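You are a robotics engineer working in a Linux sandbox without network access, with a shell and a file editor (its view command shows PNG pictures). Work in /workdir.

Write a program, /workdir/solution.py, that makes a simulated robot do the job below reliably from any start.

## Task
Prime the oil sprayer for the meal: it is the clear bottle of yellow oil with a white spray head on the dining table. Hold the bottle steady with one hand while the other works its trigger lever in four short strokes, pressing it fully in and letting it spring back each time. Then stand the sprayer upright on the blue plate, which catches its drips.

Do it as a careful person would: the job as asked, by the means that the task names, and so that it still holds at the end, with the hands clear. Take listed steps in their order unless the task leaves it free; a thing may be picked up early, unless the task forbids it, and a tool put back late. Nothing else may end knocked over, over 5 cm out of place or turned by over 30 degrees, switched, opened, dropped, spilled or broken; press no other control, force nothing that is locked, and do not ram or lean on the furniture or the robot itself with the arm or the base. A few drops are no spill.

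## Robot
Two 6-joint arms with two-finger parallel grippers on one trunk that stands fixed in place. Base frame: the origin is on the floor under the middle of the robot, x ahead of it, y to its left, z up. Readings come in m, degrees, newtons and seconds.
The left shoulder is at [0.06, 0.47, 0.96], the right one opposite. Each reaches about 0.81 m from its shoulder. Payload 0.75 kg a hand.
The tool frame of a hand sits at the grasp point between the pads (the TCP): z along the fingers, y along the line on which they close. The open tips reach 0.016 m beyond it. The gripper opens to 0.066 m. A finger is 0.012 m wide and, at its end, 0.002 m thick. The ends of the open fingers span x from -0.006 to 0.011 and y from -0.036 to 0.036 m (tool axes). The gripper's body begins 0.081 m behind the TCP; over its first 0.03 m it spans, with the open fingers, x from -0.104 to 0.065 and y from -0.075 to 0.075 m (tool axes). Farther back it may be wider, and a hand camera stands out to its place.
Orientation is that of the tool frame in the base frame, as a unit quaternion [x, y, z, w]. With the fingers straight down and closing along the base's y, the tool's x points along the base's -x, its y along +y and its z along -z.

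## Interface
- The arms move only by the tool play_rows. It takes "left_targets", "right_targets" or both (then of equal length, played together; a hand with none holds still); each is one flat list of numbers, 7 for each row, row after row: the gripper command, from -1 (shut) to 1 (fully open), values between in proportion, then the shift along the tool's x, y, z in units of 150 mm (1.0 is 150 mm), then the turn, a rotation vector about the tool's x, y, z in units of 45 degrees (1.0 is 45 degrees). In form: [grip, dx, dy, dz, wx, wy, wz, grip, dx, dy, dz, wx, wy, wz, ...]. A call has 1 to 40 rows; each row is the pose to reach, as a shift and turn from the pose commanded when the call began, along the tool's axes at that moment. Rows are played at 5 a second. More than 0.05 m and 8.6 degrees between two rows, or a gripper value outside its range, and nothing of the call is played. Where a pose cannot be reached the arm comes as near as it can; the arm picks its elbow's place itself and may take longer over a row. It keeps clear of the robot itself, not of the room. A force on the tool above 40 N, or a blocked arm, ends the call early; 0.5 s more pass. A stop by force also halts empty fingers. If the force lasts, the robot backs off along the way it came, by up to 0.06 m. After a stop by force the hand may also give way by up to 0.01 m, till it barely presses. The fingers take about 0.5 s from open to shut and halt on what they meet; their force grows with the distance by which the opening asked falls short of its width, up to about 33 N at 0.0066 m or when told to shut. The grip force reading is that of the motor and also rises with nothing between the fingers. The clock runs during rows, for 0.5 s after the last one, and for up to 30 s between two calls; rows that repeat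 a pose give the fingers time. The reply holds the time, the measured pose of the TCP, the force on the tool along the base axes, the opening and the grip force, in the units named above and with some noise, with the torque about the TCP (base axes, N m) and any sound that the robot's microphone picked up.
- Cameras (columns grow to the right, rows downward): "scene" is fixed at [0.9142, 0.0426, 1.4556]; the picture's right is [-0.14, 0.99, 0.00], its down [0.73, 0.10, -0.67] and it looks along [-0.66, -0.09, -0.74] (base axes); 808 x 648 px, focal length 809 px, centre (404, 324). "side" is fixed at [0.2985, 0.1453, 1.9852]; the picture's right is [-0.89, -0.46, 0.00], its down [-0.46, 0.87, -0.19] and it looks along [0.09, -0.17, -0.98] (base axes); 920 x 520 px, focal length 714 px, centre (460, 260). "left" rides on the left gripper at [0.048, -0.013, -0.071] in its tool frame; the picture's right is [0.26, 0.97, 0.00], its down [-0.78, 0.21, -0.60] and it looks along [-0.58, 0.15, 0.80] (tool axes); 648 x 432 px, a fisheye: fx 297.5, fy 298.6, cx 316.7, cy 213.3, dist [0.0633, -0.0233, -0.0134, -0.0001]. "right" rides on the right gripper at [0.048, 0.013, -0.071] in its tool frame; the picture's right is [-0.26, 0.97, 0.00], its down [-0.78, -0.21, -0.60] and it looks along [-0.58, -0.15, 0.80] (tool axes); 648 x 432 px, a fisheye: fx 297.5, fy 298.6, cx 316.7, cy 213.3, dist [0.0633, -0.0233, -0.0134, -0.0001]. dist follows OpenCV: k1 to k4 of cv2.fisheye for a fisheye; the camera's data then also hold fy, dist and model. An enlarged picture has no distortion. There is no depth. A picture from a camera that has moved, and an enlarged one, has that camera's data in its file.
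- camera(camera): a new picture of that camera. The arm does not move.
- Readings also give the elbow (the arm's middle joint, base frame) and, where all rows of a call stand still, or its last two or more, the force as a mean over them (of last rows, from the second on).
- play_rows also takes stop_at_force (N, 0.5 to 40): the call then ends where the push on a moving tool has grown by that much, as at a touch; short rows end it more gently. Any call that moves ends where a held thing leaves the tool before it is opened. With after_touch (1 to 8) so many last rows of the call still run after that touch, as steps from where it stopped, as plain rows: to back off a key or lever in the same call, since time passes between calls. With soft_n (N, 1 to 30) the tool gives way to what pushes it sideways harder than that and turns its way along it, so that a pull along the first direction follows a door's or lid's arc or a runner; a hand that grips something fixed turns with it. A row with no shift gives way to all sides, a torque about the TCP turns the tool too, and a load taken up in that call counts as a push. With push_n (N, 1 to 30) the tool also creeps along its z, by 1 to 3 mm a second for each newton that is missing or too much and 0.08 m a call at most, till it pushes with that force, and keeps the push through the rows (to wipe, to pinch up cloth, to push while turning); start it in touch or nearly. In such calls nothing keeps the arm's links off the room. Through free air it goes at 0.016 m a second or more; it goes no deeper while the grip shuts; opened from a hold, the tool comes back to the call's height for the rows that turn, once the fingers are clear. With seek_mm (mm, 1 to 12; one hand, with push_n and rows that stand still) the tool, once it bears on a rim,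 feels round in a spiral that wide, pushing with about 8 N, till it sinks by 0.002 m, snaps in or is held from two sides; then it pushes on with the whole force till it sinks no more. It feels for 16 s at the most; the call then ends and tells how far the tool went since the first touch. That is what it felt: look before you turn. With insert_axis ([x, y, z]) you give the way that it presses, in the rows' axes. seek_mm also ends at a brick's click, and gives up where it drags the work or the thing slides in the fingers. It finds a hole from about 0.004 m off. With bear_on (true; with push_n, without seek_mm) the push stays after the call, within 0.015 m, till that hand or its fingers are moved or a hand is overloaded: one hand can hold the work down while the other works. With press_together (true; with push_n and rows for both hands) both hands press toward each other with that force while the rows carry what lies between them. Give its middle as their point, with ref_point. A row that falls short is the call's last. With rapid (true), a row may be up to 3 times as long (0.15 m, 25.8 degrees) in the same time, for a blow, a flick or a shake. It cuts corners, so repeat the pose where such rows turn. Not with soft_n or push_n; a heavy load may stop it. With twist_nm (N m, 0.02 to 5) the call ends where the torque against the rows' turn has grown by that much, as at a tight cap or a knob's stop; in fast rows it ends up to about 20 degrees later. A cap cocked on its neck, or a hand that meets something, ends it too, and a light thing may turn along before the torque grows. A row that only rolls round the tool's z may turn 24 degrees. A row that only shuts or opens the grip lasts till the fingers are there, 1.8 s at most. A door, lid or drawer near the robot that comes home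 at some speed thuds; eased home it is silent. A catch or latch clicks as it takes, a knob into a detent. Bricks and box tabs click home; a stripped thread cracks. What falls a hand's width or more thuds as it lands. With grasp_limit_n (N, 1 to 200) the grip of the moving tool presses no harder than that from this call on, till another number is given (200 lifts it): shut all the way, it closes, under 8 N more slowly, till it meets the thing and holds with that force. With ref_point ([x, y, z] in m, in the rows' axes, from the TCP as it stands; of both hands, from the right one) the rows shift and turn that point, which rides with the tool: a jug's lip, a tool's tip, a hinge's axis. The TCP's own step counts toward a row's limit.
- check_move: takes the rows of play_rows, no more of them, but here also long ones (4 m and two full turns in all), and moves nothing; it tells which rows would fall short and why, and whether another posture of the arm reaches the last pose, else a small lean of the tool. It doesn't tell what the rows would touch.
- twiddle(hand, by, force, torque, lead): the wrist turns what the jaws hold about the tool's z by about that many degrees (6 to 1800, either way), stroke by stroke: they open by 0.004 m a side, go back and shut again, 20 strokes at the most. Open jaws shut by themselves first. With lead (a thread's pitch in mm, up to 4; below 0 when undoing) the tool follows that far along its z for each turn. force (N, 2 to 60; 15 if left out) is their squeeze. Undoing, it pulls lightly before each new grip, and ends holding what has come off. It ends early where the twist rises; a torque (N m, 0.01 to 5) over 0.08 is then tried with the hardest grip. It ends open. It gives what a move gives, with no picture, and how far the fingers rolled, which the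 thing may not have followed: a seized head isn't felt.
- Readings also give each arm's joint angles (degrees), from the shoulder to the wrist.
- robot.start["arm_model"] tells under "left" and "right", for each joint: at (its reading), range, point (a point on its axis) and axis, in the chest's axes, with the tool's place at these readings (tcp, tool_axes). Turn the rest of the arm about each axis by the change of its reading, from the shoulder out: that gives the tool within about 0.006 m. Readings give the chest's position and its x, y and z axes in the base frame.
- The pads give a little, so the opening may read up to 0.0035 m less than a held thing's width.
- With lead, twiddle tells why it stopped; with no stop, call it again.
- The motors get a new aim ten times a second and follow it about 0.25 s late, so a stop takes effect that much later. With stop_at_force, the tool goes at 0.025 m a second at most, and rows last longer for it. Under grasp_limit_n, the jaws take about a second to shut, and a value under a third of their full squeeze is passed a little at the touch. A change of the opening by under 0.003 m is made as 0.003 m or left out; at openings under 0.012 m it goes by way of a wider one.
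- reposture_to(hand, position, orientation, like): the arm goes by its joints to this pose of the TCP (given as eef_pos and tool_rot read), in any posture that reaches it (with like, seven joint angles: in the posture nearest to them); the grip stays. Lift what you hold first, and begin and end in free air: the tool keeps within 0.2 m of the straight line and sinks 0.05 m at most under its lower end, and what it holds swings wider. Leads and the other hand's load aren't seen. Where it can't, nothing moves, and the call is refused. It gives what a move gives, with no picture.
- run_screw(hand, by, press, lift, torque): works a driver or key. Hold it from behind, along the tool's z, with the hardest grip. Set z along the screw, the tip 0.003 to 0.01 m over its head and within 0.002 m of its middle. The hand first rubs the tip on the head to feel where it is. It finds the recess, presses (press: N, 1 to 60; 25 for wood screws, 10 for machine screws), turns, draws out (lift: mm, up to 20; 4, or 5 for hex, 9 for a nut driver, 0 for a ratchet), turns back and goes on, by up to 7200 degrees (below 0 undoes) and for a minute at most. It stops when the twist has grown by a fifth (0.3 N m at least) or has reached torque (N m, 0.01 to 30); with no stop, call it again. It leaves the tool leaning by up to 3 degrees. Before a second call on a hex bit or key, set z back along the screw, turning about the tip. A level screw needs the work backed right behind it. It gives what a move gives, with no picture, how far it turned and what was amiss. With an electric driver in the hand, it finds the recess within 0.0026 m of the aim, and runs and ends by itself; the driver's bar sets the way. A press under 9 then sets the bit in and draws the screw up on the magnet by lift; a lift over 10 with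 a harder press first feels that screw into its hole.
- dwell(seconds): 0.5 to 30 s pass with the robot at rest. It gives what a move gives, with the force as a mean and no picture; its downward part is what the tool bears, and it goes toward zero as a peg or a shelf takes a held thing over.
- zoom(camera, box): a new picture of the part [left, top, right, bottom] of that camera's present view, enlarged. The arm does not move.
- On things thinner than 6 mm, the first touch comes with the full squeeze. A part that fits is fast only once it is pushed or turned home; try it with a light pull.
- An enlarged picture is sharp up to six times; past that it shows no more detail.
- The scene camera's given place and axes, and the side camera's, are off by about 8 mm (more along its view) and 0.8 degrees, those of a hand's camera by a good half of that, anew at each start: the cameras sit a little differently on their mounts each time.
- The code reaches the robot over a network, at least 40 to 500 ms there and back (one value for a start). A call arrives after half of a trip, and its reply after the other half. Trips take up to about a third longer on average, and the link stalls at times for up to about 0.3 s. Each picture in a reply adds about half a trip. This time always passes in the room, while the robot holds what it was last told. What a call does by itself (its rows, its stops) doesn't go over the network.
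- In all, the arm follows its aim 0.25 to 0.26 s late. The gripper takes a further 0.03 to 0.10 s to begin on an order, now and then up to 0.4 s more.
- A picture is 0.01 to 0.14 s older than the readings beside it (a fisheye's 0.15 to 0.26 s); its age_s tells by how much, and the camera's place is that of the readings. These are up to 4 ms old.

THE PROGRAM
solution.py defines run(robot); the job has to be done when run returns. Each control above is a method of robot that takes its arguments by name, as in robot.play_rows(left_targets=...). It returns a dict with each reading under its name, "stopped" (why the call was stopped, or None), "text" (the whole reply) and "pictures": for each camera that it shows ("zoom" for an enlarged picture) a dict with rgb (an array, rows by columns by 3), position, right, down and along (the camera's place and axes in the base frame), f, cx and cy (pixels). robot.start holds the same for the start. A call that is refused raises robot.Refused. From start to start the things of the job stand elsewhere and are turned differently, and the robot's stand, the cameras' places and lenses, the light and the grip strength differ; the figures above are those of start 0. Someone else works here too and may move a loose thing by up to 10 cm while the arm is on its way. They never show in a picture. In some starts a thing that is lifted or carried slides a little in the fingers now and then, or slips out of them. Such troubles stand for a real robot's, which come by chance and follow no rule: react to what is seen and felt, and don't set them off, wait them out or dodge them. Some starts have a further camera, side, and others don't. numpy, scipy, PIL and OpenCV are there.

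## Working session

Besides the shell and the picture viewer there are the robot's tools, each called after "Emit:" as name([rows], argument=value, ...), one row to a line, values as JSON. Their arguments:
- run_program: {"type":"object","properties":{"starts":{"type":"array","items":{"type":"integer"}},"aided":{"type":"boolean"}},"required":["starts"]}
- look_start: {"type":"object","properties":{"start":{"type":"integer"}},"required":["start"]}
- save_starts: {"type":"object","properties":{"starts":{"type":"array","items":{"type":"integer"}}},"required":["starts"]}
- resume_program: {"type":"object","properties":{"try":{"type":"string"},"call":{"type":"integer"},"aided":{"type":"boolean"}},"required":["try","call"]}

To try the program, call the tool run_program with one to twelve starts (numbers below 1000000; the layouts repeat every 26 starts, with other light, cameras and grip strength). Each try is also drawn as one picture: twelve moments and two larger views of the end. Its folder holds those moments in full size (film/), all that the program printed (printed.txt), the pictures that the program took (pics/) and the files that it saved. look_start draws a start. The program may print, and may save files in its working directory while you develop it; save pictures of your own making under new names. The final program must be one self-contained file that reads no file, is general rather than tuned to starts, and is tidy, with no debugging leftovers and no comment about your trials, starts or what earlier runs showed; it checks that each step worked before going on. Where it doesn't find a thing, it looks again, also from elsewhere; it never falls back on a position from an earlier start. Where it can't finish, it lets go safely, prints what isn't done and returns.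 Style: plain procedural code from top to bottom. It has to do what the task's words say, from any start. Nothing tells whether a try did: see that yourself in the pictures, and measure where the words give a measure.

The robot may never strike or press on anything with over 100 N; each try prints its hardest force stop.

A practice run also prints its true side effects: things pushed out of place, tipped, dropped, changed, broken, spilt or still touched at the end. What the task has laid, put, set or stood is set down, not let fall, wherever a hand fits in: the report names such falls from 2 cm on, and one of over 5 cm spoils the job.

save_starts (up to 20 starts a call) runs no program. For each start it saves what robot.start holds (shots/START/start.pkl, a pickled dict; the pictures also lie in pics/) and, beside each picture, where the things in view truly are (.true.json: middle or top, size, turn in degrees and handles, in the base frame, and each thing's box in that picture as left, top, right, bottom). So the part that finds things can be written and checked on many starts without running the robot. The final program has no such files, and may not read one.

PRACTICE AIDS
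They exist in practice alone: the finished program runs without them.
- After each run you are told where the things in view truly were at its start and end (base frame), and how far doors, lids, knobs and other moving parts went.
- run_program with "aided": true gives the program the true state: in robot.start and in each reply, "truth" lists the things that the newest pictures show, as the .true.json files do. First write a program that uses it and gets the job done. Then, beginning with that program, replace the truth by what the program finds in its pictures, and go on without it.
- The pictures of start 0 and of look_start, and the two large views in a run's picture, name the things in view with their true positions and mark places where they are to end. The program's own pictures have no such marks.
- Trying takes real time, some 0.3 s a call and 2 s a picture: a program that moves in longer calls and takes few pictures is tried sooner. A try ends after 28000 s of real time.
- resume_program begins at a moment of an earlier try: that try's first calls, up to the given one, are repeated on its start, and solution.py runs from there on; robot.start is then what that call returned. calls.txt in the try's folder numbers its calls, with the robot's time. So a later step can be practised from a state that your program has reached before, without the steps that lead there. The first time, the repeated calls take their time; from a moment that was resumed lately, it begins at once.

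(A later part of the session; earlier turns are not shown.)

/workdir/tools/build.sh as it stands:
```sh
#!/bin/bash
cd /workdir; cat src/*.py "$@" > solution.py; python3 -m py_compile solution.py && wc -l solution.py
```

```bash
cd /workdir && grep -n -i "stroke\|stop\|trigger" runs/042_start56/log.txt | cut -c1-240 | head -60
```

```text
51:  >approach_trigger #28 left 95.801
59:    sight_trigger [16] foot [ 0.4895 -0.1135  0.7873] lean [-0.7  0.3] nz 174.6 q [0.74, 0.65, 0.4, 0.71, 0.81]
63:  <approach_trigger [ 0.4008 -0.1098  0.9623]
64:  trigger_angle 1.0361254567269351 grip point in tool [-2.4  0.1 -0.3] axis [-54.9  -0.1 -16.4] nozzle 91.0 [true (0.499,-0.112,0.789) nz 170 tilt 2 trig -0.0] [17] push 8.0 F [11.0, 4.0] o0.0574 
68:  >stroke #40 left 1.0
69:    trigger_angle 10.571951246643108 grip point in tool [-2.4  0.  -0.4] axis [-54.9  -0.1 -16.5] nozzle 89.1 [true (0.501,-0.114,0.792) nz 169 tilt 1 trig 11.2] [18] push 8.0 F [17.0, 7.0] o0.0574 
70:    trigger_angle 11.872290344614058 grip point in tool [-2.3  0.  -0.5] axis [-54.9  -0.2 -16.5] nozzle 89.2 [true (0.502,-0.114,0.793) nz 169 tilt 1 trig 12.3] [19] push 10.3 F [6.0, 10.0] o0.0574 
71:    trigger_angle 15.088746662303919 grip point in tool [-2.4  0.  -0.4] axis [-55.   -0.2 -16.2] nozzle 89.6 [true (0.502,-0.114,0.793) nz 170 tilt 1 trig 14.6] [20] push 12.8 F [10.0, 11.0] o0.0574 
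72:    trigger_angle 15.698221824503724 grip point in tool [-2.5 -0.1 -0.5] axis [-55.   -0.7 -15.9] nozzle 88.6 [true (0.502,-0.113,0.793) nz 170 tilt 1 trig 16.0] [21] push 14.8 F [13.0, 16.0] o0.0574 
73:    trigger_angle 17.147287623873876 grip point in tool [-2.7 -0.2 -0.6] axis [-55.1  -1.2 -15.6] nozzle 89.0 [true (0.502,-0.113,0.794) nz 170 tilt 1 trig 17.1] [22] push 16.8 F [26.0, 23.0] o0.0574 
74:    trigger_angle 19.126714117079054 grip point in tool [-2.9 -0.3 -0.7] axis [-55.2  -1.9 -15.3] nozzle 89.4 [true (0.501,-0.112,0.794) nz 170 tilt 1 trig 19.1] [23] push 18.8 F [28.0, 17.0] o0.0575 
75:    trigger_angle 20.25988038946853 grip point in tool [-3.2 -0.4 -0.8] axis [-55.2  -2.6 -15. ] nozzle 89.8 [true (0.501,-0.112,0.794) nz 170 tilt 1 trig 20.0] [24] push 20.8 F [11.0, 19.0] o0.0577 
76:  trigger_angle 1.3397311831228678 grip point in tool [-3.3 -0.4 -0.7] axis [-55.2  -2.6 -15.1] nozzle 91.5 [true (0.499,-0.112,0.792) nz 171 tilt 2 trig -0.0] [25] push 20.8 F [2.0, 5.0] o0.0575 
79:  >stroke #58 left 1.0
80:    trigger_angle 20.61371497783427 grip point in tool [-3.5 -0.5 -0.9] axis [-55.3  -3.1 -14.8] nozzle 91.0 [true (0.503,-0.113,0.794) nz 170 tilt 2 trig 20.0] [26] push 20.8 F [17.0, 20.0] o0.0578 
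81:  trigger_angle -1.2744003728346427 grip point in tool [-3.5 -0.5 -0.9] axis [-55.2  -3.1 -15.2] nozzle 90.9 [true (0.499,-0.112,0.792) nz 171 tilt 2 trig -0.0] [27] push 20.8 F [11.0, 4.0] o0.0577 
83:  >stroke #63 left 1.0
84:    STOPPED play_rows stopped in row 4 (left hand): the force on the tool passed its limit at 40 N (the readings are from after the stop); the commanded pose is now the measured one | t: 132.2
93:    trigger_angle 3.1491669783868503 grip point in tool [-3.8 -0.7 -1.3] axis [-54.9  -4.  -16. ] nozzle 92.7 [true (0.510,-0.121,0.793) nz 169 tilt 4 trig 2.1] [28] push 20.8 F [10.0, 6.0] o0.058 
94:  trigger_angle 1.2341431560064169 grip point in tool [-4.  -0.7 -1.2] axis [-54.8  -4.  -16.3] nozzle 92.6 [true (0.492,-0.105,0.791) nz 173 tilt 1 trig -0.0] [29] push 20.8 F [16.0, 1.0] o0.058 
98:  >stroke #70 left 1.0
99:    trigger_angle 20.647940585476334 grip point in tool [-3.9 -0.7 -1.3] axis [-54.7  -4.  -16.6] nozzle 92.3 [true (0.495,-0.109,0.791) nz 172 tilt 2 trig 20.0] [30] push 20.8 F [23.0, 20.0] o0.058 
100:  trigger_angle 1.5365421200277176 grip point in tool [-3.9 -0.7 -1.4] axis [-54.4  -3.9 -17.6] nozzle 93.5 [true (0.489,-0.104,0.789) nz 174 tilt 1 trig -0.0] [31] push 20.8 F [19.0, 8.0] o0.058 
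106:  >stroke #79 left 1.0
107:    trigger_angle 20.50174691709526 grip point in tool [-3.9 -0.8 -1.4] axis [-54.4  -4.  -17.7] nozzle 92.7 [true (0.494,-0.106,0.789) nz 173 tilt 2 trig 20.0] [32] push 20.8 F [16.0, 22.0] o0.0581 
108:  trigger_angle 1.6569346948696364 grip point in tool [-3.9 -0.7 -1.5] axis [-54.1  -3.9 -18.4] nozzle 93.9 [true (0.489,-0.105,0.787) nz 175 tilt 2 trig -0.0] [33] push 20.8 F [13.0, 1.0] o0.058 
```

```bash
cd /workdir && tools/build.sh dev/log.py && wc -l solution.py
```

```text
1531 solution.py
1531 solution.py
```

Emit:
run_program(starts=[105,106,109,111,112,113,114,117,118,119,120,123], aided=true)

```text
start 105: the program ran to its end; ended at 280 s after 143 calls; force stops 0; side effects: none; picture: runs/043_start105/film.png
truly, at the start (base frame, m): oil sprayer middle [0.343, -0.22, 0.87], turned 175.0 degrees; oil sprayer trigger middle [0.38, -0.224, 0.943], turned to -0.0 degrees (shut 0.0, open 20.0); side plate middle [0.544, 0.019, 0.761], turned 130.0 degrees; mug middle [0.323, -0.418, 0.798], turned -155.0 degrees
truly, at the end (base frame, m): oil sprayer middle [0.544, 0.014, 0.875], turned 17.0 degrees; oil sprayer trigger middle [0.508, 0.003, 0.948], turned to -0.0 degrees (shut 0.0, open 20.0); side plate middle [0.544, 0.019, 0.761], turned 131.0 degrees; mug middle [0.323, -0.418, 0.798], turned -155.0 degrees
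truly, parts that move: oil sprayer trigger turns from 0 (shut) to 20 (open) degrees: -0 at the start, -0 to 20 on the way, -0 at the end
The sprayer is primed and stands on the blue plate.

start 106: the program ran to its end; ended at 281 s after 161 calls; force stops 0; side effects: none; picture: runs/043_start106/film.png
truly, at the start (base frame, m): oil sprayer middle [0.59, -0.208, 0.87], turned 71.0 degrees; oil sprayer trigger middle [0.578, -0.243, 0.943], turned to -0.0 degrees (shut 0.0, open 20.0); side plate middle [0.509, 0.045, 0.761], turned -89.0 degrees; mug middle [0.624, -0.367, 0.798], turned -110.0 degrees
truly, at the end (base frame, m): oil sprayer middle [0.504, 0.055, 0.875], turned 0.0 degrees; oil sprayer trigger middle [0.467, 0.055, 0.948], turned to -0.0 degrees (shut 0.0, open 20.0); side plate middle [0.509, 0.045, 0.761], turned -89.0 degrees
truly, parts that move: oil sprayer trigger turns from 0 (shut) to 20 (open) degrees: -0 at the start, -0 to 20 on the way, -0 at the end
Starting again: the bottle has slid in the fingers
The sprayer is primed and stands on the blue plate.

start 109: the program ran to its end; ended at 521 s after 298 calls; force stops 0; side effects: none; picture: runs/043_start109/film.png
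truly, at the start (base frame, m): oil sprayer middle [0.627, -0.172, 0.87], turned 152.0 degrees; oil sprayer trigger middle [0.66, -0.19, 0.943], turned to -0.0 degrees (shut 0.0, open 20.0); side plate middle [0.51, 0.12, 0.761], turned 90.0 degrees; mug middle [0.624, -0.317, 0.798], turned -110.0 degrees
truly, at the end (base frame, m): oil sprayer middle [0.513, 0.126, 0.875], turned -24.0 degrees; oil sprayer trigger middle [0.479, 0.141, 0.948], turned to -0.0 degrees (shut 0.0, open 20.0); side plate middle [0.51, 0.12, 0.761], turned 90.0 degrees
truly, parts that move: oil sprayer trigger turns from 0 (shut) to 20 (open) degrees: -0 at the start, -0 to 20 on the way, -0 at the end
Starting again: a move of the right hand was stopped: stopped in row 6 (right hand): the held thing left the tool; the commanded pose is now the measured one
Starting again: the bottle has slid in the fingers
Starting again: a move of the right hand was stopped: stopped in row 6 (right hand): the held thing left the tool; the commanded pose is now the measured one
Starting again: a move of the right hand was stopped: stopped in row 7 (right hand): the held thing left the tool; the commanded pose is now the measured one
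The sprayer is primed and stands on the blue plate.

start 111: the program ran to its end; ended at 396 s after 196 calls; force stops 0; side effects: none; picture: runs/043_start111/film.png
truly, at the start (base frame, m): oil sprayer middle [0.559, -0.131, 0.87], turned 138.0 degrees; oil sprayer trigger middle [0.587, -0.156, 0.943], turned to -0.0 degrees (shut 0.0, open 20.0); side plate middle [0.51, 0.07, 0.761], turned 90.0 degrees
truly, at the end (base frame, m): oil sprayer middle [0.502, 0.069, 0.875], turned -30.0 degrees; oil sprayer trigger middle [0.47, 0.088, 0.948], turned to -0.0 degrees (shut 0.0, open 20.0); side plate middle [0.51, 0.07, 0.761], turned 90.0 degrees
truly, parts that move: oil sprayer trigger turns from 0 (shut) to 20 (open) degrees: -0 at the start, -0 to 20 on the way, -0 at the end
The sprayer is primed and stands on the blue plate.

start 112: the program ran to its end; ended at 137 s after 88 calls; force stops 0; side effects: oil sprayer broken; oil sprayer was dropped, not set down; oil sprayer was let fall 6112 cm into its place; picture: runs/043_start112/film.png
truly, at the start (base frame, m): oil sprayer middle [0.604, -0.129, 0.87], turned -47.0 degrees; oil sprayer trigger middle [0.579, -0.102, 0.943], turned to -0.0 degrees (shut 0.0, open 20.0); side plate middle [0.51, 0.12, 0.761], turned 90.0 degrees
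truly, at the end (base frame, m): oil sprayer middle [-11.551, -1.663, -60.018], turned 122.0 degrees; oil sprayer trigger middle [-11.594, -1.731, -60.034], turned to -0.0 degrees (shut 0.0, open 20.0); side plate middle [0.51, 0.12, 0.761], turned 90.0 degrees; mug middle [0.624, -0.317, 0.798], turned -110.0 degrees
truly, parts that move: oil sprayer trigger turns from 0 (shut) to 20 (open) degrees: -0 at the start, -0 to -0 on the way, -0 at the end
Starting again: the bottle has slid in the fingers
Starting again: the bottle has slid in the fingers
Not done: 4 of the 4 strokes are missing.
Not done: the sprayer is not seen standing on the blue plate.

start 113: the program ran to its end; ended at 429 s after 234 calls; force stops 0; side effects: none; picture: runs/043_start113/film.png
truly, at the start (base frame, m): oil sprayer middle [0.462, -0.06, 0.87], turned 112.0 degrees; oil sprayer trigger middle [0.475, -0.094, 0.943], turned to -0.0 degrees (shut 0.0, open 20.0); side plate middle [0.47, 0.115, 0.761], turned 3.0 degrees; mug middle [0.624, -0.267, 0.798], turned -110.0 degrees
truly, at the end (base frame, m): oil sprayer middle [0.462, 0.109, 0.875], turned -8.0 degrees; oil sprayer trigger middle [0.425, 0.114, 0.948], turned to -0.0 degrees (shut 0.0, open 20.0); side plate middle [0.47, 0.115, 0.761], turned 3.0 degrees
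truly, parts that move: oil sprayer trigger turns from 0 (shut) to 20 (open) degrees: -0 at the start, -0 to 20 on the way, -0 at the end
Starting again: a move of the left hand was stopped: stopped in row 7 (left hand): the held thing left the tool; the commanded pose is now the measured one
Starting again: a move of the left hand was stopped: stopped in row 6 (left hand): the held thing left the tool; the commanded pose is now the measured one
Starting again: the bottle has slid in the fingers
The sprayer is primed and stands on the blue plate.

start 114: the program ran to its end; ended at 216 s after 109 calls; force stops 0; side effects: none; picture: runs/043_start114/film.png
truly, at the start (base frame, m): oil sprayer middle [0.545, -0.191, 0.87], turned -142.0 degrees; oil sprayer trigger middle [0.575, -0.167, 0.943], turned to -0.0 degrees (shut 0.0, open 20.0); side plate middle [0.483, -0.018, 0.761], turned -91.0 degrees
truly, at the end (base frame, m): oil sprayer middle [0.479, -0.012, 0.875], turned -5.0 degrees; oil sprayer trigger middle [0.441, -0.009, 0.948], turned to -0.0 degrees (shut 0.0, open 20.0); side plate middle [0.483, -0.018, 0.761], turned -91.0 degrees
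truly, parts that move: oil sprayer trigger turns from 0 (shut) to 20 (open) degrees: -0 at the start, -0 to 20 on the way, -0 at the end
The sprayer is primed and stands on the blue plate.

start 117: the program ran to its end; ended at 207 s after 114 calls; force stops 0; side effects: none; picture: runs/043_start117/film.png
truly, at the start (base frame, m): oil sprayer middle [0.514, -0.031, 0.87], turned 62.0 degrees; oil sprayer trigger middle [0.497, -0.064, 0.943], turned to -0.0 degrees (shut 0.0, open 20.0); side plate middle [0.49, 0.236, 0.761], turned -7.0 degrees; mug middle [0.624, -0.167, 0.798], turned -110.0 degrees
truly, at the end (base frame, m): oil sprayer middle [0.494, 0.225, 0.875], turned 4.0 degrees; oil sprayer trigger middle [0.457, 0.222, 0.948], turned to -0.0 degrees (shut 0.0, open 20.0); side plate middle [0.49, 0.236, 0.761], turned -7.0 degrees
truly, parts that move: oil sprayer trigger turns from 0 (shut) to 20 (open) degrees: -0 at the start, -0 to 20 on the way, -0 at the end
The sprayer is primed and stands on the blue plate.

start 118: the program ran to its end; ended at 348 s after 207 calls; force stops 0; side effects: none; picture: runs/043_start118/film.png
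truly, at the start (base frame, m): oil sprayer middle [0.607, -0.189, 0.87], turned 118.0 degrees; oil sprayer trigger middle [0.625, -0.221, 0.943], turned to -0.0 degrees (shut 0.0, open 20.0); side plate middle [0.478, 0.019, 0.761], turned 88.0 degrees
truly, at the end (base frame, m): oil sprayer middle [0.483, -0.002, 0.875], turned 172.0 degrees; oil sprayer trigger middle [0.52, -0.007, 0.948], turned to -0.0 degrees (shut 0.0, open 20.0); side plate middle [0.478, 0.019, 0.761], turned 88.0 degrees
truly, parts that move: oil sprayer trigger turns from 0 (shut) to 20 (open) degrees: -0 at the start, -0 to 20 on the way, -0 at the end
Starting again: the holding hand does not see the trigger
Starting again: the trigger does not point to the side of the holding hand
The sprayer is primed and stands on the blue plate.

start 119: the program ran to its end; ended at 352 s after 152 calls; force stops 0; side effects: none; picture: runs/043_start119/film.png
truly, at the start (base frame, m): oil sprayer middle [0.543, -0.187, 0.87], turned 145.0 degrees; oil sprayer trigger middle [0.574, -0.209, 0.943], turned to -0.0 degrees (shut 0.0, open 20.0); side plate middle [0.56, 0.07, 0.761], turned 90.0 degrees
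truly, at the end (base frame, m): oil sprayer middle [0.559, 0.064, 0.875], turned -32.0 degrees; oil sprayer trigger middle [0.527, 0.084, 0.948], turned to -0.0 degrees (shut 0.0, open 20.0); side plate middle [0.56, 0.07, 0.761], turned 90.0 degrees
truly, parts that move: oil sprayer trigger turns from 0 (shut) to 20 (open) degrees: -0 at the start, -0 to 20 on the way, -0 at the end
The sprayer is primed and stands on the blue plate.

start 120: the program ran to its end; ended at 219 s after 130 calls; force stops 0; side effects: none; picture: runs/043_start120/film.png
truly, at the start (base frame, m): oil sprayer middle [0.341, -0.148, 0.87], turned -23.0 degrees; oil sprayer trigger middle [0.307, -0.134, 0.943], turned to -0.0 degrees (shut 0.0, open 20.0); side plate middle [0.52, -0.055, 0.761], turned 132.0 degrees; mug middle [0.322, -0.418, 0.798], turned -155.0 degrees; tea jug middle [0.653, -0.378, 0.807], turned -115.0 degrees; dinner plate middle [0.481, -0.58, 0.761], turned 45.0 degrees; brown sauce bottle lid middle [0.82, -0.622, 0.941], turned 77.0 degrees; fork middle [0.594, -0.707, 0.752], turned 50.0 degrees
truly, at the end (base frame, m): oil sprayer middle [0.52, -0.052, 0.875], turned -12.0 degrees; oil sprayer trigger middle [0.484, -0.044, 0.948], turned to -0.0 degrees (shut 0.0, open 20.0); side plate middle [0.52, -0.055, 0.761], turned 132.0 degrees; mug middle [0.322, -0.418, 0.798], turned -155.0 degrees
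truly, parts that move: oil sprayer trigger turns from 0 (shut) to 20 (open) degrees: -0 at the start, -0 to 20 on the way, -0 at the end
Starting again: the bottle has slid in the fingers
The sprayer is primed and stands on the blue plate.

start 123: the program ran to its end; ended at 434 s after 237 calls; force stops 0; side effects: none; picture: runs/043_start123/film.png
truly, at the start (base frame, m): oil sprayer middle [0.34, -0.162, 0.87], turned -117.0 degrees; oil sprayer trigger middle [0.356, -0.128, 0.943], turned to -0.0 degrees (shut 0.0, open 20.0); side plate middle [0.552, -0.028, 0.761], turned 45.0 degrees; mug middle [0.322, -0.418, 0.798], turned -155.0 degrees; tea jug middle [0.653, -0.378, 0.807], turned -115.0 degrees
truly, at the end (base frame, m): oil sprayer middle [0.561, -0.025, 0.875], turned -165.0 degrees; oil sprayer trigger middle [0.597, -0.015, 0.948], turned to -0.0 degrees (shut 0.0, open 20.0); side plate middle [0.552, -0.028, 0.761], turned 45.0 degrees; mug middle [0.322, -0.418, 0.798], turned -155.0 degrees
truly, parts that move: oil sprayer trigger turns from 0 (shut) to 20 (open) degrees: -0 at the start, -0 to 20 on the way, -0 at the end
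Starting again: the bottle has slid in the fingers
Starting again: a move of the left hand was stopped: stopped in row 5 (left hand): the held thing left the tool; the commanded pose is now the measured one
Starting again: the bottle has slid in the fingers
The sprayer is primed and stands on the blue plate.
```

```bash
cd /workdir; grep -v "^left_\|^right_" runs/043_start112/log.txt | cut -c1-210 | sed -n '1,175p'
```

```text
>survey #0
  travel r [ 0.299 -0.283  1.188] F[ 4  1 -7] o0.066 err [-1.9 -1.5  6.5] q[39.8, -18.6, 0.0, 86.5, -2.7, 93.0, 9.5] t3.4
  travel l [0.298 0.284 1.187] F[ 8 -8 10] o0.066 err [-3.6  2.5  6. ] q[39.9, -18.8, 0.0, 86.7, -2.6, 93.4, 10.2] t5.0
  search_sprayer [0] foot [ 0.6271 -0.1143  0.7408] lean [0.3 0.5] nz 0.1 q [0.93, 0.62, 1.76]
  search_sprayer [1] foot [ 0.5859 -0.0967  0.7506] lean [ 1.1 -3.1] nz 0.0 q [0.89, 0.81, 1.77]
  search_sprayer [2] None
  search_plate [0.522 0.131 0.75 ] 0.99 true [0.51, 0.12, 0.761]
<survey foot [ 0.621 -0.123  0.75 ] nz 132 plate [0.522 0.131 0.75 ] obst 23 [true (0.607,-0.132,0.750) nz 133 tilt 0 trig -0.0]
plan_grasp namespace(hand='right', grasp=(10), foot=array([ 0.49726087, -0.04417391,  0.75      ]), direction=(95), final=False, cost=(8.379251717390304))
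>grasp #5 right 10
  travel r [ 0.503 -0.122  1.131] F[ 1 -1  6] o0.066 err [-0.8  1.3  1.1] q[49.2, 8.2, 0.0, 100.4, 73.2, -34.4, -47.7] t16.1
  travel r [ 0.482 -0.145  0.885] F[0 2 4] o0.066 err [-0.4  2.4  3.1] q[49.4, 25.7, 0.0, 111.7, 73.6, -34.7, -47.9] t17.4
  fit [3] foot [ 0.6208 -0.1226  0.7498] lean [0.  0.1] nz 0.0 q [0.93, 0.61, 1.78]
  fit [3] foot [ 0.6271 -0.1141  0.7403] lean [0.5 0.7] nz 0.1 q [0.91, 0.63, 1.77]
  fit [3] foot [ 0.6115 -0.1351  0.7637] lean [-0.6 -0.9] nz 0.0 q [0.89, 0.61, 1.77]
  search_sprayer [3] foot [ 0.6208 -0.1226  0.7498] lean [0.  0.1] nz 0.0 q [0.93, 0.61, 1.78]
  has_moved False
  fit [4] foot [ 0.6092 -0.1487  0.7488] lean [ 0.8 -0.5] nz 132.1 q [0.72, 0.54, 1.64]
  drive r [ 0.534 -0.165  0.861] F[2 2 1] o0.066 err [ 1.7 -1.7 -0.7] [-0.1  0.3  0.1] t23.9 [true (0.607,-0.132,0.750) nz 133 tilt 0 trig -0.0]
  fit [5] foot [ 0.6098 -0.1536  0.7478] lean [ 1.6 -0.1] nz 132.1 q [0.72, 0.4, 1.44]
  drive r [ 0.582 -0.162  0.86 ] F[ 0 -1  1] o0.066 err [ 1.1 -2.6 -1. ] [-0.2  0.1 -0.4] t27.4 [true (0.607,-0.132,0.750) nz 133 tilt 0 trig -0.0]
  fit [6] foot [ 0.6115 -0.1505  0.7484] lean [ 0.6 -0.4] nz 132.1 q [0.72, 0.58, 1.49]
  drive r [ 0.58  -0.157  0.86 ] F[4 2 0] o0.066 err [ 0.3  0.1 -0.7] [-0.   0.1 -0.1] t30.4 [true (0.607,-0.132,0.750) nz 133 tilt 0 trig -0.0]
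  fit [7] foot [ 0.6109 -0.1505  0.7485] lean [ 0.7 -0.4] nz 132.1 q [0.72, 0.57, 1.49]
  drive r [ 0.613 -0.152  0.86 ] F[-1 -2  1] o0.066 err [ 0.8 -0.5 -0.1] [-0.3 -0.2 -0.1] t34.0 [true (0.607,-0.132,0.750) nz 133 tilt 0 trig -0.0]
  fit [8] foot [ 0.6105 -0.1486  0.7482] lean [ 1.  -0.6] nz 132.1 q [0.7, 0.57, 1.38]
  set_grip r [ 0.613 -0.151  0.861] F[3 1 0] o0.0575 [true (0.607,-0.134,0.750) nz 133 tilt 0 trig -0.0]
  fit [9] foot [ 0.6103 -0.1497  0.7484] lean [ 0.9 -0.9] nz 132.0 q [0.72, 0.56, 1.37]
  hold grip point in tool [ 0.4 -0.4 -0.6] axis [-55.4  -0.7 -14.6] nozzle 121.3 z0.750 [true (0.607,-0.134,0.750) nz 133 tilt 0 trig -0.0]
<grasp grip point in tool [ 0.4 -0.4 -0.6] axis [-55.4  -0.7 -14.6] nozzle 121.3 shift [-0.01  -0.026 -0.002] [true (0.607,-0.134,0.750) nz 133 tilt 0 trig -0.0]
>draw_in #19
>carry #19 [ 0.497 -0.044  0.75 ] 95
  drive r [ 0.613 -0.15   0.895] F[ 3  4 -1] o0.0581 err [ 0.5  0.8 -3.3] [-0.  -0.   0.1] t39.8 [true (0.609,-0.131,0.750) nz 124 tilt 3 trig -0.0]
  fit [10] foot [ 0.6131 -0.1438  0.7499] lean [ 1.7 -2.5] nz 132.3 q [0.68, 0.51, 1.29]
  hold grip point in tool [31.3  0.3 12. ] axis [-55.4  -2.8 -14.2] nozzle 121.8 z0.752 [true (0.609,-0.131,0.750) nz 124 tilt 3 trig -0.0]
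PRINT Starting again: the bottle has slid in the fingers
>straighten #21
  fit [11] foot [ 0.613  -0.1438  0.7499] lean [ 1.8 -2.5] nz 132.3 q [0.71, 0.46, 1.3]
  hold grip point in tool [31.3  0.3 12. ] axis [-55.5  -2.8 -14.1] nozzle 121.8 z0.752 [true (0.609,-0.131,0.750) nz 124 tilt 3 trig -0.0]
>set_down #22
  drive r [ 0.616 -0.148  0.896] F[4 3 0] o0.0581 err [ 2.1  1.4 10.5] [ 1.  -0.7 -0. ] t43.6 [true (0.611,-0.129,0.750) nz 124 tilt 4 trig -0.0]
  drive r [ 0.614 -0.146  0.895] F[-9 -6  4] o0.0581 err [ 0.7  3.6 19.7] [ 0.2 -1.9  0.3] t46.5 [true (0.610,-0.127,0.749) nz 124 tilt 3 trig -0.0]
>release #24
  travel r [ 0.614 -0.146  0.895] F[-7 -5  1] o0.0581 err [0.1 0.1 0.1] q[38.5, 41.4, 0.0, 91.1, 48.7, -37.5, -35.0] t47.5
  set_grip r [ 0.614 -0.145  0.896] F[-2 -1  2] o0.066 [true (0.608,-0.126,0.750) nz 122 tilt 2 trig -0.0]
  fit [12] foot [ 0.6145 -0.1393  0.7496] lean [ 0.7 -2.4] nz 132.7 q [0.67, 0.47, 1.3]
>withdraw #27 right
  drive r [ 0.525 -0.163  0.892] F[ 0 -1 -2] o0.066 err [-0.3 -1.4 -3.5] [-0.2  0.5 -0.2] t53.5 [true (0.597,-0.125,0.750) nz 139 tilt 0 trig -0.0]
  travel r [ 0.528 -0.159  1.146] F[ 2  0 -9] o0.066 err [-0.1  0.8  0.5] q[44.8, 11.2, 0.0, 104.3, 47.4, -47.8, -26.8] t54.9
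>survey #29
  travel r [ 0.299 -0.283  1.188] F[ 2  1 -7] o0.066 err [-2.2 -1.8  6.8] q[39.9, -18.9, 0.0, 86.7, -2.7, 92.8, 9.8] t58.7
  search_sprayer [13] foot [ 0.611  -0.1145  0.7489] lean [0.1 0.2] nz -0.0 q [0.93, 0.56, 1.74]
  search_sprayer [14] foot [ 0.5744 -0.0891  0.7533] lean [ 0.6 -3.3] nz 0.0 q [0.9, 0.77, 1.82]
  search_sprayer [15] None
  search_plate [0.523 0.131 0.75 ] 0.99 true [0.51, 0.12, 0.761]
<survey foot [ 0.61  -0.115  0.75 ] nz 136 plate [0.523 0.131 0.75 ] obst 26 [true (0.597,-0.125,0.750) nz 139 tilt 0 trig -0.0]
plan_grasp namespace(hand='right', grasp=(25), foot=array([ 0.4975  , -0.044375,  0.75    ]), direction=(95), final=False, cost=(9.02093927240138))
>grasp #33 right 25
  travel r [ 0.503 -0.155  1.154] F[ 1 -1  6] o0.066 err [-1.7  1.6  0.8] q[39.9, 1.1, 0.0, 109.4, 31.4, -24.0, -21.6] t67.7
  travel r [ 0.484 -0.174  0.884] F[2 2 6] o0.066 err [0.9 0.9 2.2] q[39.9, 20.8, 0.0, 121.0, 32.4, -24.6, -22.3] t69.0
  fit [16] foot [ 0.6114 -0.114   0.7486] lean [0.  0.2] nz -0.0 q [0.92, 0.58, 1.74]
  fit [16] foot [ 0.6031 -0.1252  0.7612] lean [-0.6 -0.8] nz -0.0 q [0.93, 0.57, 1.74]
  fit [16] foot [ 0.6165 -0.107   0.7409] lean [0.4 0.7] nz -0.0 q [0.93, 0.61, 1.75]
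  search_sprayer [16] foot [ 0.6165 -0.107   0.7409] lean [0.4 0.7] nz -0.0 q [0.93, 0.61, 1.75]
  has_moved False
  fit [17] foot [ 0.6045 -0.1397  0.7543] lean [ 0.7 -0. ] nz 136.0 q [0.72, 0.55, 1.58]
  drive r [ 0.533 -0.173  0.867] F[1 0 1] o0.066 err [0.  0.2 0.2] [-0.2  0.2  0.1] t74.7 [true (0.597,-0.125,0.750) nz 139 tilt 0 trig -0.0]
  fit [18] foot [ 0.6061 -0.1439  0.7525] lean [-0.2  0.1] nz 136.0 q [0.7, 0.6, 1.3]
  drive r [ 0.577 -0.158  0.866] F[3 1 0] o0.066 err [ 1.  -0.6  1.2] [ 0.4 -0.2  0.1] t78.3 [true (0.597,-0.125,0.750) nz 139 tilt 0 trig -0.0]
  fit [19] foot [ 0.6056 -0.141   0.7517] lean [-0.2 -0.5] nz 136.1 q [0.68, 0.43, 1.21]
  drive r [ 0.576 -0.157  0.863] F[ 2  2 -1] o0.066 err [ 0.7 -0.7 -0.7] [-0.1  0.   0. ] t81.2 [true (0.597,-0.125,0.750) nz 139 tilt 0 trig -0.0]
  fit [20] foot [ 0.6054 -0.1415  0.7519] lean [-0.2 -0.4] nz 136.1 q [0.63, 0.44, 1.22]
  drive r [ 0.606 -0.143  0.864] F[4 1 1] o0.066 err [ 1.  -0.8  0.4] [ 0.1 -0.1 -0.3] t84.6 [true (0.597,-0.125,0.750) nz 139 tilt 0 trig -0.0]
  fit [21] foot [ 0.604  -0.1387  0.7514] lean [ 0.3 -0.7] nz 136.1 q [0.68, 0.54, 1.21]
  set_grip r [ 0.605 -0.142  0.864] F[4 3 1] o0.0571 [true (0.597,-0.127,0.750) nz 139 tilt 0 trig -0.0]
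  fit [22] foot [ 0.6053 -0.1397  0.7519] lean [ 0.1 -1.4] nz 140.0 q [0.59, 0.61, 1.21]
  hold grip point in tool [ 0.6 -0.2  0.3] axis [-55.3  -1.2 -14.8] nozzle 114.6 z0.751 [true (0.597,-0.127,0.750) nz 139 tilt 0 trig -0.0]
<grasp grip point in tool [ 0.6 -0.2  0.3] axis [-55.3  -1.2 -14.8] nozzle 114.6 shift [-0.006 -0.023  0.001] [true (0.597,-0.127,0.750) nz 139 tilt 0 trig -0.0]
>draw_in #47
>carry #47 [ 0.498 -0.044  0.75 ] 95
  drive r [ 0.606 -0.142  0.898] F[-2 -2 -8] o0.0578 err [ 0.8 -1.4 -3.9] [-0.1  0.1 -0.4] t90.4 [true (0.599,-0.127,0.750) nz 134 tilt 2 trig -0.0]
  fit [23] foot [ 0.6097 -0.1366  0.7525] lean [ 0.1 -2.5] nz 139.6 q [0.81, 0.59, 1.35]
  hold grip point in tool [31.6 -0.3 12.2] axis [-55.   -2.8 -15.8] nozzle 114.8 z0.751 [true (0.599,-0.127,0.750) nz 134 tilt 2 trig -0.0]
PRINT Starting again: the bottle has slid in the fingers
>straighten #49
  fit [24] foot [ 0.6091 -0.1369  0.7527] lean [ 0.4 -2.4] nz 139.6 q [0.78, 0.59, 1.36]
  hold grip point in tool [31.5 -0.4 12.1] axis [-55.1  -2.8 -15.4] nozzle 114.9 z0.751 [true (0.599,-0.127,0.750) nz 134 tilt 2 trig -0.0]
>set_down #50
  drive r [ 0.608 -0.141  0.898] F[ 5  4 -3] o0.0578 err [1.5 1.8 9.9] [ 0.3 -0.7  0.1] t94.3 [true (0.601,-0.125,0.750) nz 134 tilt 2 trig -0.0]
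  drive r [ 0.609 -0.14   0.898] F[-6 -5  3] o0.0578 err [ 2.6  2.1 19.8] [ 1.1 -1.8  0.1] t97.4 [true (0.602,-0.124,0.750) nz 134 tilt 3 trig -0.0]
>release #52
  travel r [ 0.609 -0.14   0.898] F[ 0 -1 -2] o0.0578 err [-0. -0.  0.] q[33.8, 39.1, 0.0, 95.8, 16.8, -32.9, -12.4] t98.3
  set_grip r [ 0.609 -0.14   0.898] F[-4 -1 -2] o0.066 [true (0.599,-0.122,0.750) nz 132 tilt 1 trig -0.0]
  fit [25] foot [ 0.6109 -0.1337  0.7519] lean [-0.9 -1.7] nz 139.7 q [0.82, 0.4, 1.4]
  drive r [ 0.609 -0.137  0.9  ] F[4 2 0] o0.066 err [0.9 1.2 1.8] [-0.1 -0.2 -0.1] t102.8 [true (0.598,-0.120,0.750) nz 128 tilt 1 trig -0.0]
  fit [26] foot [ 0.6126 -0.1318  0.7514] lean [-1.4 -1.7] nz 139.7 q [0.85, 0.47, 1.28]
>withdraw #57 right
  drive r [ 0.528 -0.174  0.9  ] F[ 2  0 -1] o0.066 err [0.7 0.4 0.9] [ 0.5 -0.   0.1] t106.9 [true (0.521,-0.154,0.750) nz 129 tilt 1 trig -0.0]
  travel r [ 0.527 -0.174  1.161] F[  1   0 -14] o0.066 err [ 1.6  2.2 -8. ] q[36.6, 7.3, 0.0, 110.5, 16.8, -44.2, -10.2] t108.3
>survey #59
  travel r [ 0.299 -0.281  1.185] F[  4   2 -10] o0.066 err [-2.   0.1  3.4] q[40.2, -18.5, 0.0, 86.9, -2.9, 92.8, 10.1] t111.9
  search_sprayer [27] None
  search_sprayer [28] None
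  search_sprayer [29] None
  travel r [ 0.35  -0.298  1.184] F[-12  -6 -13] o0.066 err [-0.4 -0.6  3.3] q[29.2, -3.4, 0.0, 69.9, 2.5, 107.7, -29.8] t115.3
  travel l [0.351 0.298 1.184] F[-11   5 -13] o0.066 err [0.2 0.  3. ] q[29.1, -3.2, 0.0, 69.8, 2.8, 107.7, -29.8] t116.8
  search_sprayer [30] None
  search_sprayer [31] None
  search_sprayer [32] None
  travel r [ 0.449 -0.348  1.186] F[-18  -3 -17] o0.066 err [-0.2 -0.6  2.6] q[12.9, 12.8, 0.0, 48.8, 10.0, 112.9, -62.7] t119.8
  travel l [0.449 0.347 1.185] F[-18   3 -17] o0.066 err [-0.1 -0.   2.3] q[13.2, 12.8, 0.0, 48.9, 9.5, 112.7, -63.0] t121.1
  search_sprayer [33] None
  search_sprayer [34] None
  search_sprayer [35] None
<survey None
>survey #73
  travel r [ 0.298 -0.284  1.186] F[ 9  7 11] o0.066 err [-3.1 -2.4  4.6] q[40.0, -18.7, 0.0, 86.7, -2.9, 93.4, 9.7] t124.6
  travel l [0.298 0.284 1.187] F[10 -6 10] o0.066 err [-3.2  2.3  6. ] q[40.0, -18.7, 0.0, 86.6, -2.8, 93.4, 9.7] t126.4
  search_sprayer [36] None
  search_sprayer [37] None
  search_sprayer [38] None
  travel r [ 0.35  -0.298  1.185] F[-12  -6 -13] o0.066 err [-0.3 -0.2  3.9] q[29.0, -3.2, 0.0, 69.5, 3.0, 107.9, -29.8] t129.5
  travel l [0.351 0.298 1.183] F[-12   4 -13] o0.066 err [0.6 0.3 2.2] q[29.0, -3.2, 0.0, 69.8, 2.8, 107.7, -29.9] t131.0
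  search_sprayer [39] None
  search_sprayer [40] None
  search_sprayer [41] None
  travel r [ 0.449 -0.348  1.186] F[-18  -4 -16] o0.066 err [-0.2 -0.4  2.6] q[13.1, 12.9, 0.0, 48.7, 9.6, 113.0, -62.7] t134.0
  travel l [0.449 0.348 1.185] F[-18   3 -16] o0.066 err [-0.1  0.2  2.3] q[13.2, 12.6, 0.0, 49.2, 9.5, 112.5, -63.0] t135.3
  search_sprayer [42] None
  search_sprayer [43] None
  search_sprayer [44] None
<survey None
PRINT Not done: 4 of the 4 strokes are missing.
PRINT Not done: the sprayer is not seen standing on the blue plate.
END calls 88 cpu 30.8 [true (-11.553,-1.660,-60.070) nz -58 tilt 98 trig -0.0]
```

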